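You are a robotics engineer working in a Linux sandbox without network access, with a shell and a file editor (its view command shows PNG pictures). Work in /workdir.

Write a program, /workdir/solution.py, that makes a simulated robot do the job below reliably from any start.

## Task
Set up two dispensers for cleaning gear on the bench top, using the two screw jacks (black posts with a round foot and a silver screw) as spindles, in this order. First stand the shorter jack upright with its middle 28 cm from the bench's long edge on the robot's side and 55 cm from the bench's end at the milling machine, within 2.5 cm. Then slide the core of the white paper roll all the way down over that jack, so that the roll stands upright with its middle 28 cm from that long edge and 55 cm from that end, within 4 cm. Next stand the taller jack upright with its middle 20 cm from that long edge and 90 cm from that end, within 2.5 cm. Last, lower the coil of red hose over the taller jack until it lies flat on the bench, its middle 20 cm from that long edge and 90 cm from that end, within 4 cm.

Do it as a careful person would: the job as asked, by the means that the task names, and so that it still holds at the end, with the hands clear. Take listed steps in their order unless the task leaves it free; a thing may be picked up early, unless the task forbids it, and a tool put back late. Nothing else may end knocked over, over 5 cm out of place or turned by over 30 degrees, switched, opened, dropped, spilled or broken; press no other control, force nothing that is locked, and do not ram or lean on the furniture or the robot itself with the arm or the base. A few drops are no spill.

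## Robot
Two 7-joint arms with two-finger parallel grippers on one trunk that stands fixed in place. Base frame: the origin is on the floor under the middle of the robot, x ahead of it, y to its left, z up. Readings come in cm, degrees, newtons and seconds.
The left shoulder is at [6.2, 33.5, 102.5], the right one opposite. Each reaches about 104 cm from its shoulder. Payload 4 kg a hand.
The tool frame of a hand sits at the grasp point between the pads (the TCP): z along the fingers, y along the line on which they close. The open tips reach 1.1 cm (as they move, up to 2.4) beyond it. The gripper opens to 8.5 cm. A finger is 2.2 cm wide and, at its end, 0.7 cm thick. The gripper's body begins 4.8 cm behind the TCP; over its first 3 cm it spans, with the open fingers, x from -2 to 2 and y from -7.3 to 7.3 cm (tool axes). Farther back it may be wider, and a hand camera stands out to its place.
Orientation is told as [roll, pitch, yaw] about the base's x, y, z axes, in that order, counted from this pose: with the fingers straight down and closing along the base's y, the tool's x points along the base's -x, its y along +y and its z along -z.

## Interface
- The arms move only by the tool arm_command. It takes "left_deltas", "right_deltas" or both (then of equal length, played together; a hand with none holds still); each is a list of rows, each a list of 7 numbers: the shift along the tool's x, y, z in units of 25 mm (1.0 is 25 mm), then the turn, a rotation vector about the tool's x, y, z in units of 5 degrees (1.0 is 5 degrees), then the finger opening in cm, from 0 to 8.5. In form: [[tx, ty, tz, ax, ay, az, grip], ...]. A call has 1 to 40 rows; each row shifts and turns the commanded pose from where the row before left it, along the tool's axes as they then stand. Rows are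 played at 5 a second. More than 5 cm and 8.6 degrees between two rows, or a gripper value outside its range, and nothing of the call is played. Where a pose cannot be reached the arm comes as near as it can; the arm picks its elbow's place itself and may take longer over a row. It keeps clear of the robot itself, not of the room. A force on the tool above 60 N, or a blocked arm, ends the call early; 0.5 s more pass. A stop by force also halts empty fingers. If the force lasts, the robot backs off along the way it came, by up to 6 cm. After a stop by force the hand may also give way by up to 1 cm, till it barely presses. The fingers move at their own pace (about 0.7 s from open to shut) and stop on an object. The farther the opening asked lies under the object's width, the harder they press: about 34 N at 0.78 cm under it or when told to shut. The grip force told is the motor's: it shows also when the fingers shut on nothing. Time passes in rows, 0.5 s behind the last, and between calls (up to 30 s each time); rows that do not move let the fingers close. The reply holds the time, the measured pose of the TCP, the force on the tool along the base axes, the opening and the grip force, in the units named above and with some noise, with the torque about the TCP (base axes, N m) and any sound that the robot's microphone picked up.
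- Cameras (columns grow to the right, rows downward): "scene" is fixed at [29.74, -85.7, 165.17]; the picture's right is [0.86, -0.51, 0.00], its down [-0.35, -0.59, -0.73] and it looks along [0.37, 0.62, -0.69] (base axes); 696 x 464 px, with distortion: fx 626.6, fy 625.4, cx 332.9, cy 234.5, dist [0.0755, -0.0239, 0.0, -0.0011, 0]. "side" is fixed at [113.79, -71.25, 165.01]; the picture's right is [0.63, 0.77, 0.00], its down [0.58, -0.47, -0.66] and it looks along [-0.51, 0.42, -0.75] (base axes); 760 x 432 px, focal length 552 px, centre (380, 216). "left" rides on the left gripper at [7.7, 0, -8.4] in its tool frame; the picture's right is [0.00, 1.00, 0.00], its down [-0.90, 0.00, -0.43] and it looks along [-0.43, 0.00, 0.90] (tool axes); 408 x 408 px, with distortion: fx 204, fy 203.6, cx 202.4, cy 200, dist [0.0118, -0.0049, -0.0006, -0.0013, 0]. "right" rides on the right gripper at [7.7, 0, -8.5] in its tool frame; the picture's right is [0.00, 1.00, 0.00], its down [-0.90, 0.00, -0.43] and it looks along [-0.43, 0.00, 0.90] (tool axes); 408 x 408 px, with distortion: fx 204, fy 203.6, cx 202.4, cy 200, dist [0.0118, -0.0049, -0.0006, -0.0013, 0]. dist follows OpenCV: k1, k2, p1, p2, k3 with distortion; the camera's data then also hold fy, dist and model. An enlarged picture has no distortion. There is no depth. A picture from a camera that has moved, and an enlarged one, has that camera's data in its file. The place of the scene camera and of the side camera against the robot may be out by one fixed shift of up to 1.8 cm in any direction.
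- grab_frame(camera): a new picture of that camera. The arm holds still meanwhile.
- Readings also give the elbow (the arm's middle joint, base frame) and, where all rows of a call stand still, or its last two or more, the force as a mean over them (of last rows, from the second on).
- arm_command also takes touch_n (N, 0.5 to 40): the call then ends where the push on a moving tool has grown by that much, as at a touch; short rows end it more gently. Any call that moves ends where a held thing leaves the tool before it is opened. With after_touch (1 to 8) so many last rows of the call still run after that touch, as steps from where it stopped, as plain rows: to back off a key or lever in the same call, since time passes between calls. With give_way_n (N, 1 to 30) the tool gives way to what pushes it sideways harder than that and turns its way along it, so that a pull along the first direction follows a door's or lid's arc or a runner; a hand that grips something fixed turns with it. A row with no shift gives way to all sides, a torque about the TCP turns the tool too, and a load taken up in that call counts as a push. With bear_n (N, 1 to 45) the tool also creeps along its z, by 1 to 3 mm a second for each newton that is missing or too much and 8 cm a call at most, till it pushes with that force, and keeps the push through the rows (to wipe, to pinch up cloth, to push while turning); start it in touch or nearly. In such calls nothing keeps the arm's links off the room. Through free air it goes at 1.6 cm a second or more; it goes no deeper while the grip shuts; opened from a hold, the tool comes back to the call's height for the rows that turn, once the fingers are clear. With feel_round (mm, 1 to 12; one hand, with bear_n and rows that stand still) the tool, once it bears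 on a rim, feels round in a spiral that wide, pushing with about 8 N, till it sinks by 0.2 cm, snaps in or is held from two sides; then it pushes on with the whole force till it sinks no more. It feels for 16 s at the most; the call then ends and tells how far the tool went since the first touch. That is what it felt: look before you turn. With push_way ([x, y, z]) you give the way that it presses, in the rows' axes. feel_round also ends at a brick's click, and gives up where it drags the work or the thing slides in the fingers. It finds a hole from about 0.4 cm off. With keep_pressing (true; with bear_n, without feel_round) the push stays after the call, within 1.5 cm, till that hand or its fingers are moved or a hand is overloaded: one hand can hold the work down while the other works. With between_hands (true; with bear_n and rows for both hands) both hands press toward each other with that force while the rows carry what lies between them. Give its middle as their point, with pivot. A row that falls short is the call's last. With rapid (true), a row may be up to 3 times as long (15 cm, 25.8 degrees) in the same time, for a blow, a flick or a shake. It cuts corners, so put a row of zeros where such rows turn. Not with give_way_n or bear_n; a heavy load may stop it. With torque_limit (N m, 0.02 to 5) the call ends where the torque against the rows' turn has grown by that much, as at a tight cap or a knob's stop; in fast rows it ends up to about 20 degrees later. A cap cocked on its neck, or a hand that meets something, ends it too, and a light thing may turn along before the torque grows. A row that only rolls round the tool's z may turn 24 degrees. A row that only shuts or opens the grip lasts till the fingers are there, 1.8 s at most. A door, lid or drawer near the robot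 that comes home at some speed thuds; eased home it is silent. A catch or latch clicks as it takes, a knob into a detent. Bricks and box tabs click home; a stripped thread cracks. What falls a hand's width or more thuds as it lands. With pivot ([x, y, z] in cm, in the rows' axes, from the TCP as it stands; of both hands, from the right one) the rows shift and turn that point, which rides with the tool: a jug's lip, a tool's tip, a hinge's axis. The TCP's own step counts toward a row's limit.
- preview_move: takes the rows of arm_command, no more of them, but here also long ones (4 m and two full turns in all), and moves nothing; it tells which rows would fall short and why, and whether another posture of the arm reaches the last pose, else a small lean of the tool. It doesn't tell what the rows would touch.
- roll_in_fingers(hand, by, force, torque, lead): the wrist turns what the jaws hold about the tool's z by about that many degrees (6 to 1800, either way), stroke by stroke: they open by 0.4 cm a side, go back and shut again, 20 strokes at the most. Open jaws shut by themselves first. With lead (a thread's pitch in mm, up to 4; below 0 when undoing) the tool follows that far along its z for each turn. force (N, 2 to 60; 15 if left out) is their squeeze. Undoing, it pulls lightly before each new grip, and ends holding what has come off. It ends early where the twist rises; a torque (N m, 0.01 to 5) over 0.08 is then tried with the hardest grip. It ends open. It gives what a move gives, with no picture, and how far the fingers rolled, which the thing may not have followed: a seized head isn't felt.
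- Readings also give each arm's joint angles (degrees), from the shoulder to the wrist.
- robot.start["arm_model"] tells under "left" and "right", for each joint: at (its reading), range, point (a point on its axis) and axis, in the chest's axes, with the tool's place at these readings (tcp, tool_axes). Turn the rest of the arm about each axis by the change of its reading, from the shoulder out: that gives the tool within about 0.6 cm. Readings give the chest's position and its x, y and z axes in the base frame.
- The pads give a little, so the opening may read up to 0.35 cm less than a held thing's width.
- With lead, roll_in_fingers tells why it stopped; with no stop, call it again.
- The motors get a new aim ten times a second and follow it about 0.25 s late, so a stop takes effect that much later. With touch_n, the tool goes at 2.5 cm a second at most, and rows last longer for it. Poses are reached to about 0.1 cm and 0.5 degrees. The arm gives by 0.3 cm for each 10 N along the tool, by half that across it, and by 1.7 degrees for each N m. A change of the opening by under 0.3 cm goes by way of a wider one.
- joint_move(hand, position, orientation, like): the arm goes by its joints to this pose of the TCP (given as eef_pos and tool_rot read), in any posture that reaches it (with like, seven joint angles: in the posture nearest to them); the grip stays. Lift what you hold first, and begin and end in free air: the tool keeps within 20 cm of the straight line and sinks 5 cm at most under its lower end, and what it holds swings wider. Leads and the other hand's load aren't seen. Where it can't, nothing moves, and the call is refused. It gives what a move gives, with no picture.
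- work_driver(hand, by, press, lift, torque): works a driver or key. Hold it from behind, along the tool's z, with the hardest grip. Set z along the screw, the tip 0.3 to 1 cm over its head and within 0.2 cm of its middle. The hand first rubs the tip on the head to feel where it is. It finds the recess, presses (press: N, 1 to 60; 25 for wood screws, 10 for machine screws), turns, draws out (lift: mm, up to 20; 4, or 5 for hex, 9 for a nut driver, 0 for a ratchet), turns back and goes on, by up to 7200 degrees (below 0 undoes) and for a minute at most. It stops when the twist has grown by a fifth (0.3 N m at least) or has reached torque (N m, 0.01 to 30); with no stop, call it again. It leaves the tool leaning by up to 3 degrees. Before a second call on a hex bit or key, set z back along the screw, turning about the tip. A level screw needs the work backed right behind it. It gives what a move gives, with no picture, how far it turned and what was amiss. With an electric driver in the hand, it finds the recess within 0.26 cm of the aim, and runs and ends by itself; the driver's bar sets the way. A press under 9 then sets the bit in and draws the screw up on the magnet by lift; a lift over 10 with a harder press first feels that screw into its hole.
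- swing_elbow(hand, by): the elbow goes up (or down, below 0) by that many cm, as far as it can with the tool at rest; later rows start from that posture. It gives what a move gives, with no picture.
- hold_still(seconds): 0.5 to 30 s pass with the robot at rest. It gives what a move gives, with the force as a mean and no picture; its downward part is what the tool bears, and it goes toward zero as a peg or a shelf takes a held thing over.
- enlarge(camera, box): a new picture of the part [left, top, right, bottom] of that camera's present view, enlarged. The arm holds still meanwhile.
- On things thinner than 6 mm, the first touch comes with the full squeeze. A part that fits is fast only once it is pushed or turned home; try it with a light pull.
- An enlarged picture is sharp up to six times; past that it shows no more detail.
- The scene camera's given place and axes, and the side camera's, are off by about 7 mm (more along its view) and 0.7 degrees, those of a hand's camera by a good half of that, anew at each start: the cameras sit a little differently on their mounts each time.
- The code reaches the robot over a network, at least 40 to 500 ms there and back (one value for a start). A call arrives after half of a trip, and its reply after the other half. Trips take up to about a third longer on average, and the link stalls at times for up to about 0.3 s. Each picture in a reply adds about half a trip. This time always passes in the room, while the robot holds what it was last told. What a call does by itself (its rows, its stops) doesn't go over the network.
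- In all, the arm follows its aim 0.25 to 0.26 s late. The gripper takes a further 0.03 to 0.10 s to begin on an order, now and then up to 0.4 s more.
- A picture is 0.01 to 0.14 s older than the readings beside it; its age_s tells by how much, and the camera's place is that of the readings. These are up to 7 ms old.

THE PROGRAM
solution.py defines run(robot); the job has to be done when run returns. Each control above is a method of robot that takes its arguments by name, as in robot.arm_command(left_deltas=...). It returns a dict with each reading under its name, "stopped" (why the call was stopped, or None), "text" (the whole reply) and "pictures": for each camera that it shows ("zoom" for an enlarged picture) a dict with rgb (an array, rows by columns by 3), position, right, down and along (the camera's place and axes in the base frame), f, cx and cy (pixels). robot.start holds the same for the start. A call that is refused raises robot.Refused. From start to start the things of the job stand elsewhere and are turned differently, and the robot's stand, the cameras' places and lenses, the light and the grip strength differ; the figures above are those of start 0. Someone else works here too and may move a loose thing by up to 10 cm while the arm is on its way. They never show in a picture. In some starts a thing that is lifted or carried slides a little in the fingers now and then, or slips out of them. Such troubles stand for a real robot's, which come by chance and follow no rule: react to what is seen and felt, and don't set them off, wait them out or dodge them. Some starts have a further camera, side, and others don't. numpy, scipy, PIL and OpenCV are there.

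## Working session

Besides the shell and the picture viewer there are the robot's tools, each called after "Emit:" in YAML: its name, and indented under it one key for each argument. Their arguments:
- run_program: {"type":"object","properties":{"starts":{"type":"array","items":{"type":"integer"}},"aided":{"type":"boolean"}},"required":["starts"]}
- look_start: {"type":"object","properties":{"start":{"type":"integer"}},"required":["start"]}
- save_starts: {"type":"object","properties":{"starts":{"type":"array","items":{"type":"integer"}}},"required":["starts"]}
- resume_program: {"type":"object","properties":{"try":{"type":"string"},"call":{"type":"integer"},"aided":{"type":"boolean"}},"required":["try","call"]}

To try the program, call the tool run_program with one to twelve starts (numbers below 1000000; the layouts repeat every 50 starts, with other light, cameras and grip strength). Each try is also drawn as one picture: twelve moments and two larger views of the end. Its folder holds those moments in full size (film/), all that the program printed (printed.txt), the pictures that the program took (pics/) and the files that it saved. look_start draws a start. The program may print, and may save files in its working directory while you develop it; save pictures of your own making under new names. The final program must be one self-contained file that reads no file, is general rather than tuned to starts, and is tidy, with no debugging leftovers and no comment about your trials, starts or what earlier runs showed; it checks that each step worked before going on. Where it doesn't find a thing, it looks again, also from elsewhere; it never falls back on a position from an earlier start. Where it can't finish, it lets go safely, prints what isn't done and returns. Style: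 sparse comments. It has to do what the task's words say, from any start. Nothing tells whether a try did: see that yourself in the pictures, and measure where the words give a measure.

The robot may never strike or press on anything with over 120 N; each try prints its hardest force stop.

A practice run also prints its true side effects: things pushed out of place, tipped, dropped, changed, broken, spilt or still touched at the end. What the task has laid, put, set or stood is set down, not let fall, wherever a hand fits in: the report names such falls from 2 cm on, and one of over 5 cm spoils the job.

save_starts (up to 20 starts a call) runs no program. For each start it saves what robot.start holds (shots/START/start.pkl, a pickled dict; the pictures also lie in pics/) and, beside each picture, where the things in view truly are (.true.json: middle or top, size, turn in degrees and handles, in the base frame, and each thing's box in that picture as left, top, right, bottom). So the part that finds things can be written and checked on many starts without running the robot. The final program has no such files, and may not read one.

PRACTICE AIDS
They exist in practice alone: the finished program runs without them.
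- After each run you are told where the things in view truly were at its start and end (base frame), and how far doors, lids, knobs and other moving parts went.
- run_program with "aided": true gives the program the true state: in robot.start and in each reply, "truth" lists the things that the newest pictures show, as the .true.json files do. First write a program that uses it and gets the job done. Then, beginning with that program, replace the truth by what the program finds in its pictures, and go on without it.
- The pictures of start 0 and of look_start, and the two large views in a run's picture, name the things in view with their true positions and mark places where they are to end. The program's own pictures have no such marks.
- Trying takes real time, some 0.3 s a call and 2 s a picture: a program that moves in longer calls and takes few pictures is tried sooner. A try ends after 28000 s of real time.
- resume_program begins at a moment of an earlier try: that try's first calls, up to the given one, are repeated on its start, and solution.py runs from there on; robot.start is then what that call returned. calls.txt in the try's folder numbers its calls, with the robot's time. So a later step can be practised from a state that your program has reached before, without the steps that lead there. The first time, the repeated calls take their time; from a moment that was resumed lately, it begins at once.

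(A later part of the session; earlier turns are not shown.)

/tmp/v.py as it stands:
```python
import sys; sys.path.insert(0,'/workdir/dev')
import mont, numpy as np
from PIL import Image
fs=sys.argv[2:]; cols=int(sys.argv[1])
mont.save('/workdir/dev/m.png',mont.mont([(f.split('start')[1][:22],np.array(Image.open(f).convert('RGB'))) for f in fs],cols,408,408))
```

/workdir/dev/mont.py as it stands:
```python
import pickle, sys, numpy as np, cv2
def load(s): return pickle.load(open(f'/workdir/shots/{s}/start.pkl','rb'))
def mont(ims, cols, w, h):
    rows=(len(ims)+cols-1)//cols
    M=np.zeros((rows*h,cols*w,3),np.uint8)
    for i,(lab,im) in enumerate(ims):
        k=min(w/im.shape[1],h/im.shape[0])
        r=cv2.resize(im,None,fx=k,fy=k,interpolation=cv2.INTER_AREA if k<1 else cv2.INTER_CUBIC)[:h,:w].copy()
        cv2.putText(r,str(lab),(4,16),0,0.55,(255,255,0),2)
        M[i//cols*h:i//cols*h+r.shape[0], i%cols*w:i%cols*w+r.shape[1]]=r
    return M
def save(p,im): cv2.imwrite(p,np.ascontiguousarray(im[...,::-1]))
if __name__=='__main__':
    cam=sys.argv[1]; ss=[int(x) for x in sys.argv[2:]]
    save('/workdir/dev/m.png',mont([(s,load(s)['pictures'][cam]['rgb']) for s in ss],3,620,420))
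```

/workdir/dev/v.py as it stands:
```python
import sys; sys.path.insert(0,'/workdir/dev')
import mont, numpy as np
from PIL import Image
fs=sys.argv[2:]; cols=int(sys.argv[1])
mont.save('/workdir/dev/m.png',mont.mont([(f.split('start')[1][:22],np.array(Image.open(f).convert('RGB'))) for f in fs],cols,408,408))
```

```bash
cd /workdir && P=runs/033_start10045/pics; python dev/v.py 4 $P/100_left.png $P/103_left.png $P/104_right.png $P/118_right.png $P/119_left.png $P/125_right.png runs/033_start7035/pics/153_left.png runs/033_start12028/pics/153_left.png; sed -n 80,106p runs/033_start10045/calls.txt | tr '\n' ';'
```

```text
80 163.2 s arm_command;81 163.3 s grab_frame;82 163.5 s preview_move;83 166.0 s arm_command;84 166.2 s grab_frame;85 166.4 s grab_frame;86 169.5 s preview_move;87 170.1 s preview_move;88 172.1 s arm_command;89 173.4 s arm_command;90 180.4 s arm_command;91 182.1 s arm_command;92 184.5 s arm_command;93 184.7 s preview_move;94 187.3 s arm_command;95 187.4 s preview_move;96 190.9 s arm_command;97 191.0 s grab_frame;98 191.3 s grab_frame;99 192.5 s preview_move;100 194.5 s arm_command;101 194.7 s preview_move;102 196.6 s arm_command;103 196.7 s grab_frame;104 198.7 s arm_command;105 198.8 s preview_move;106 200.6 s arm_command;
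```

View /workdir/dev/m.png

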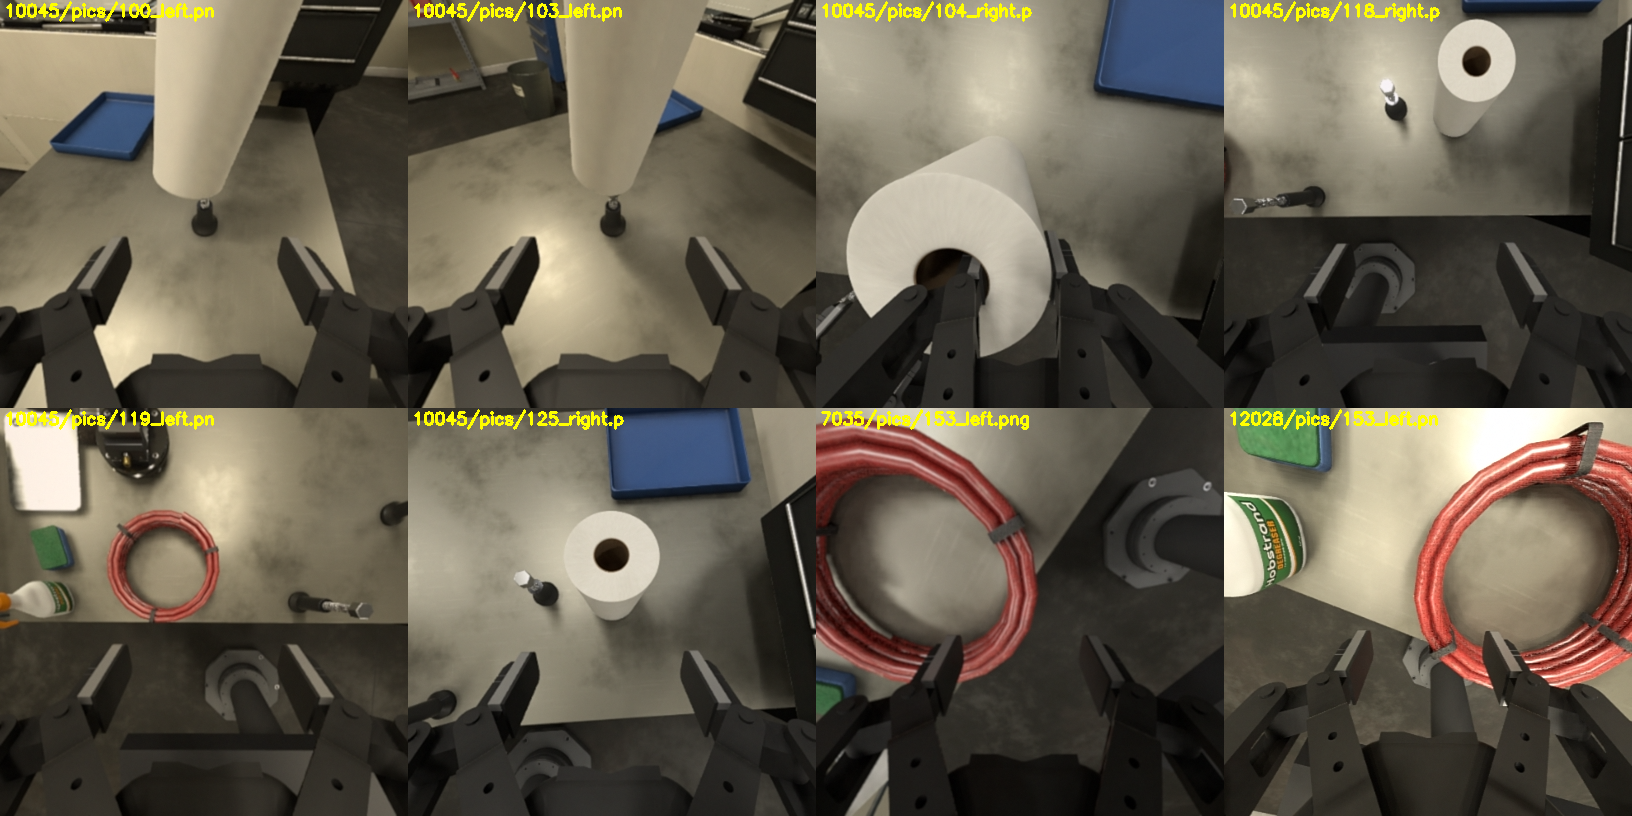

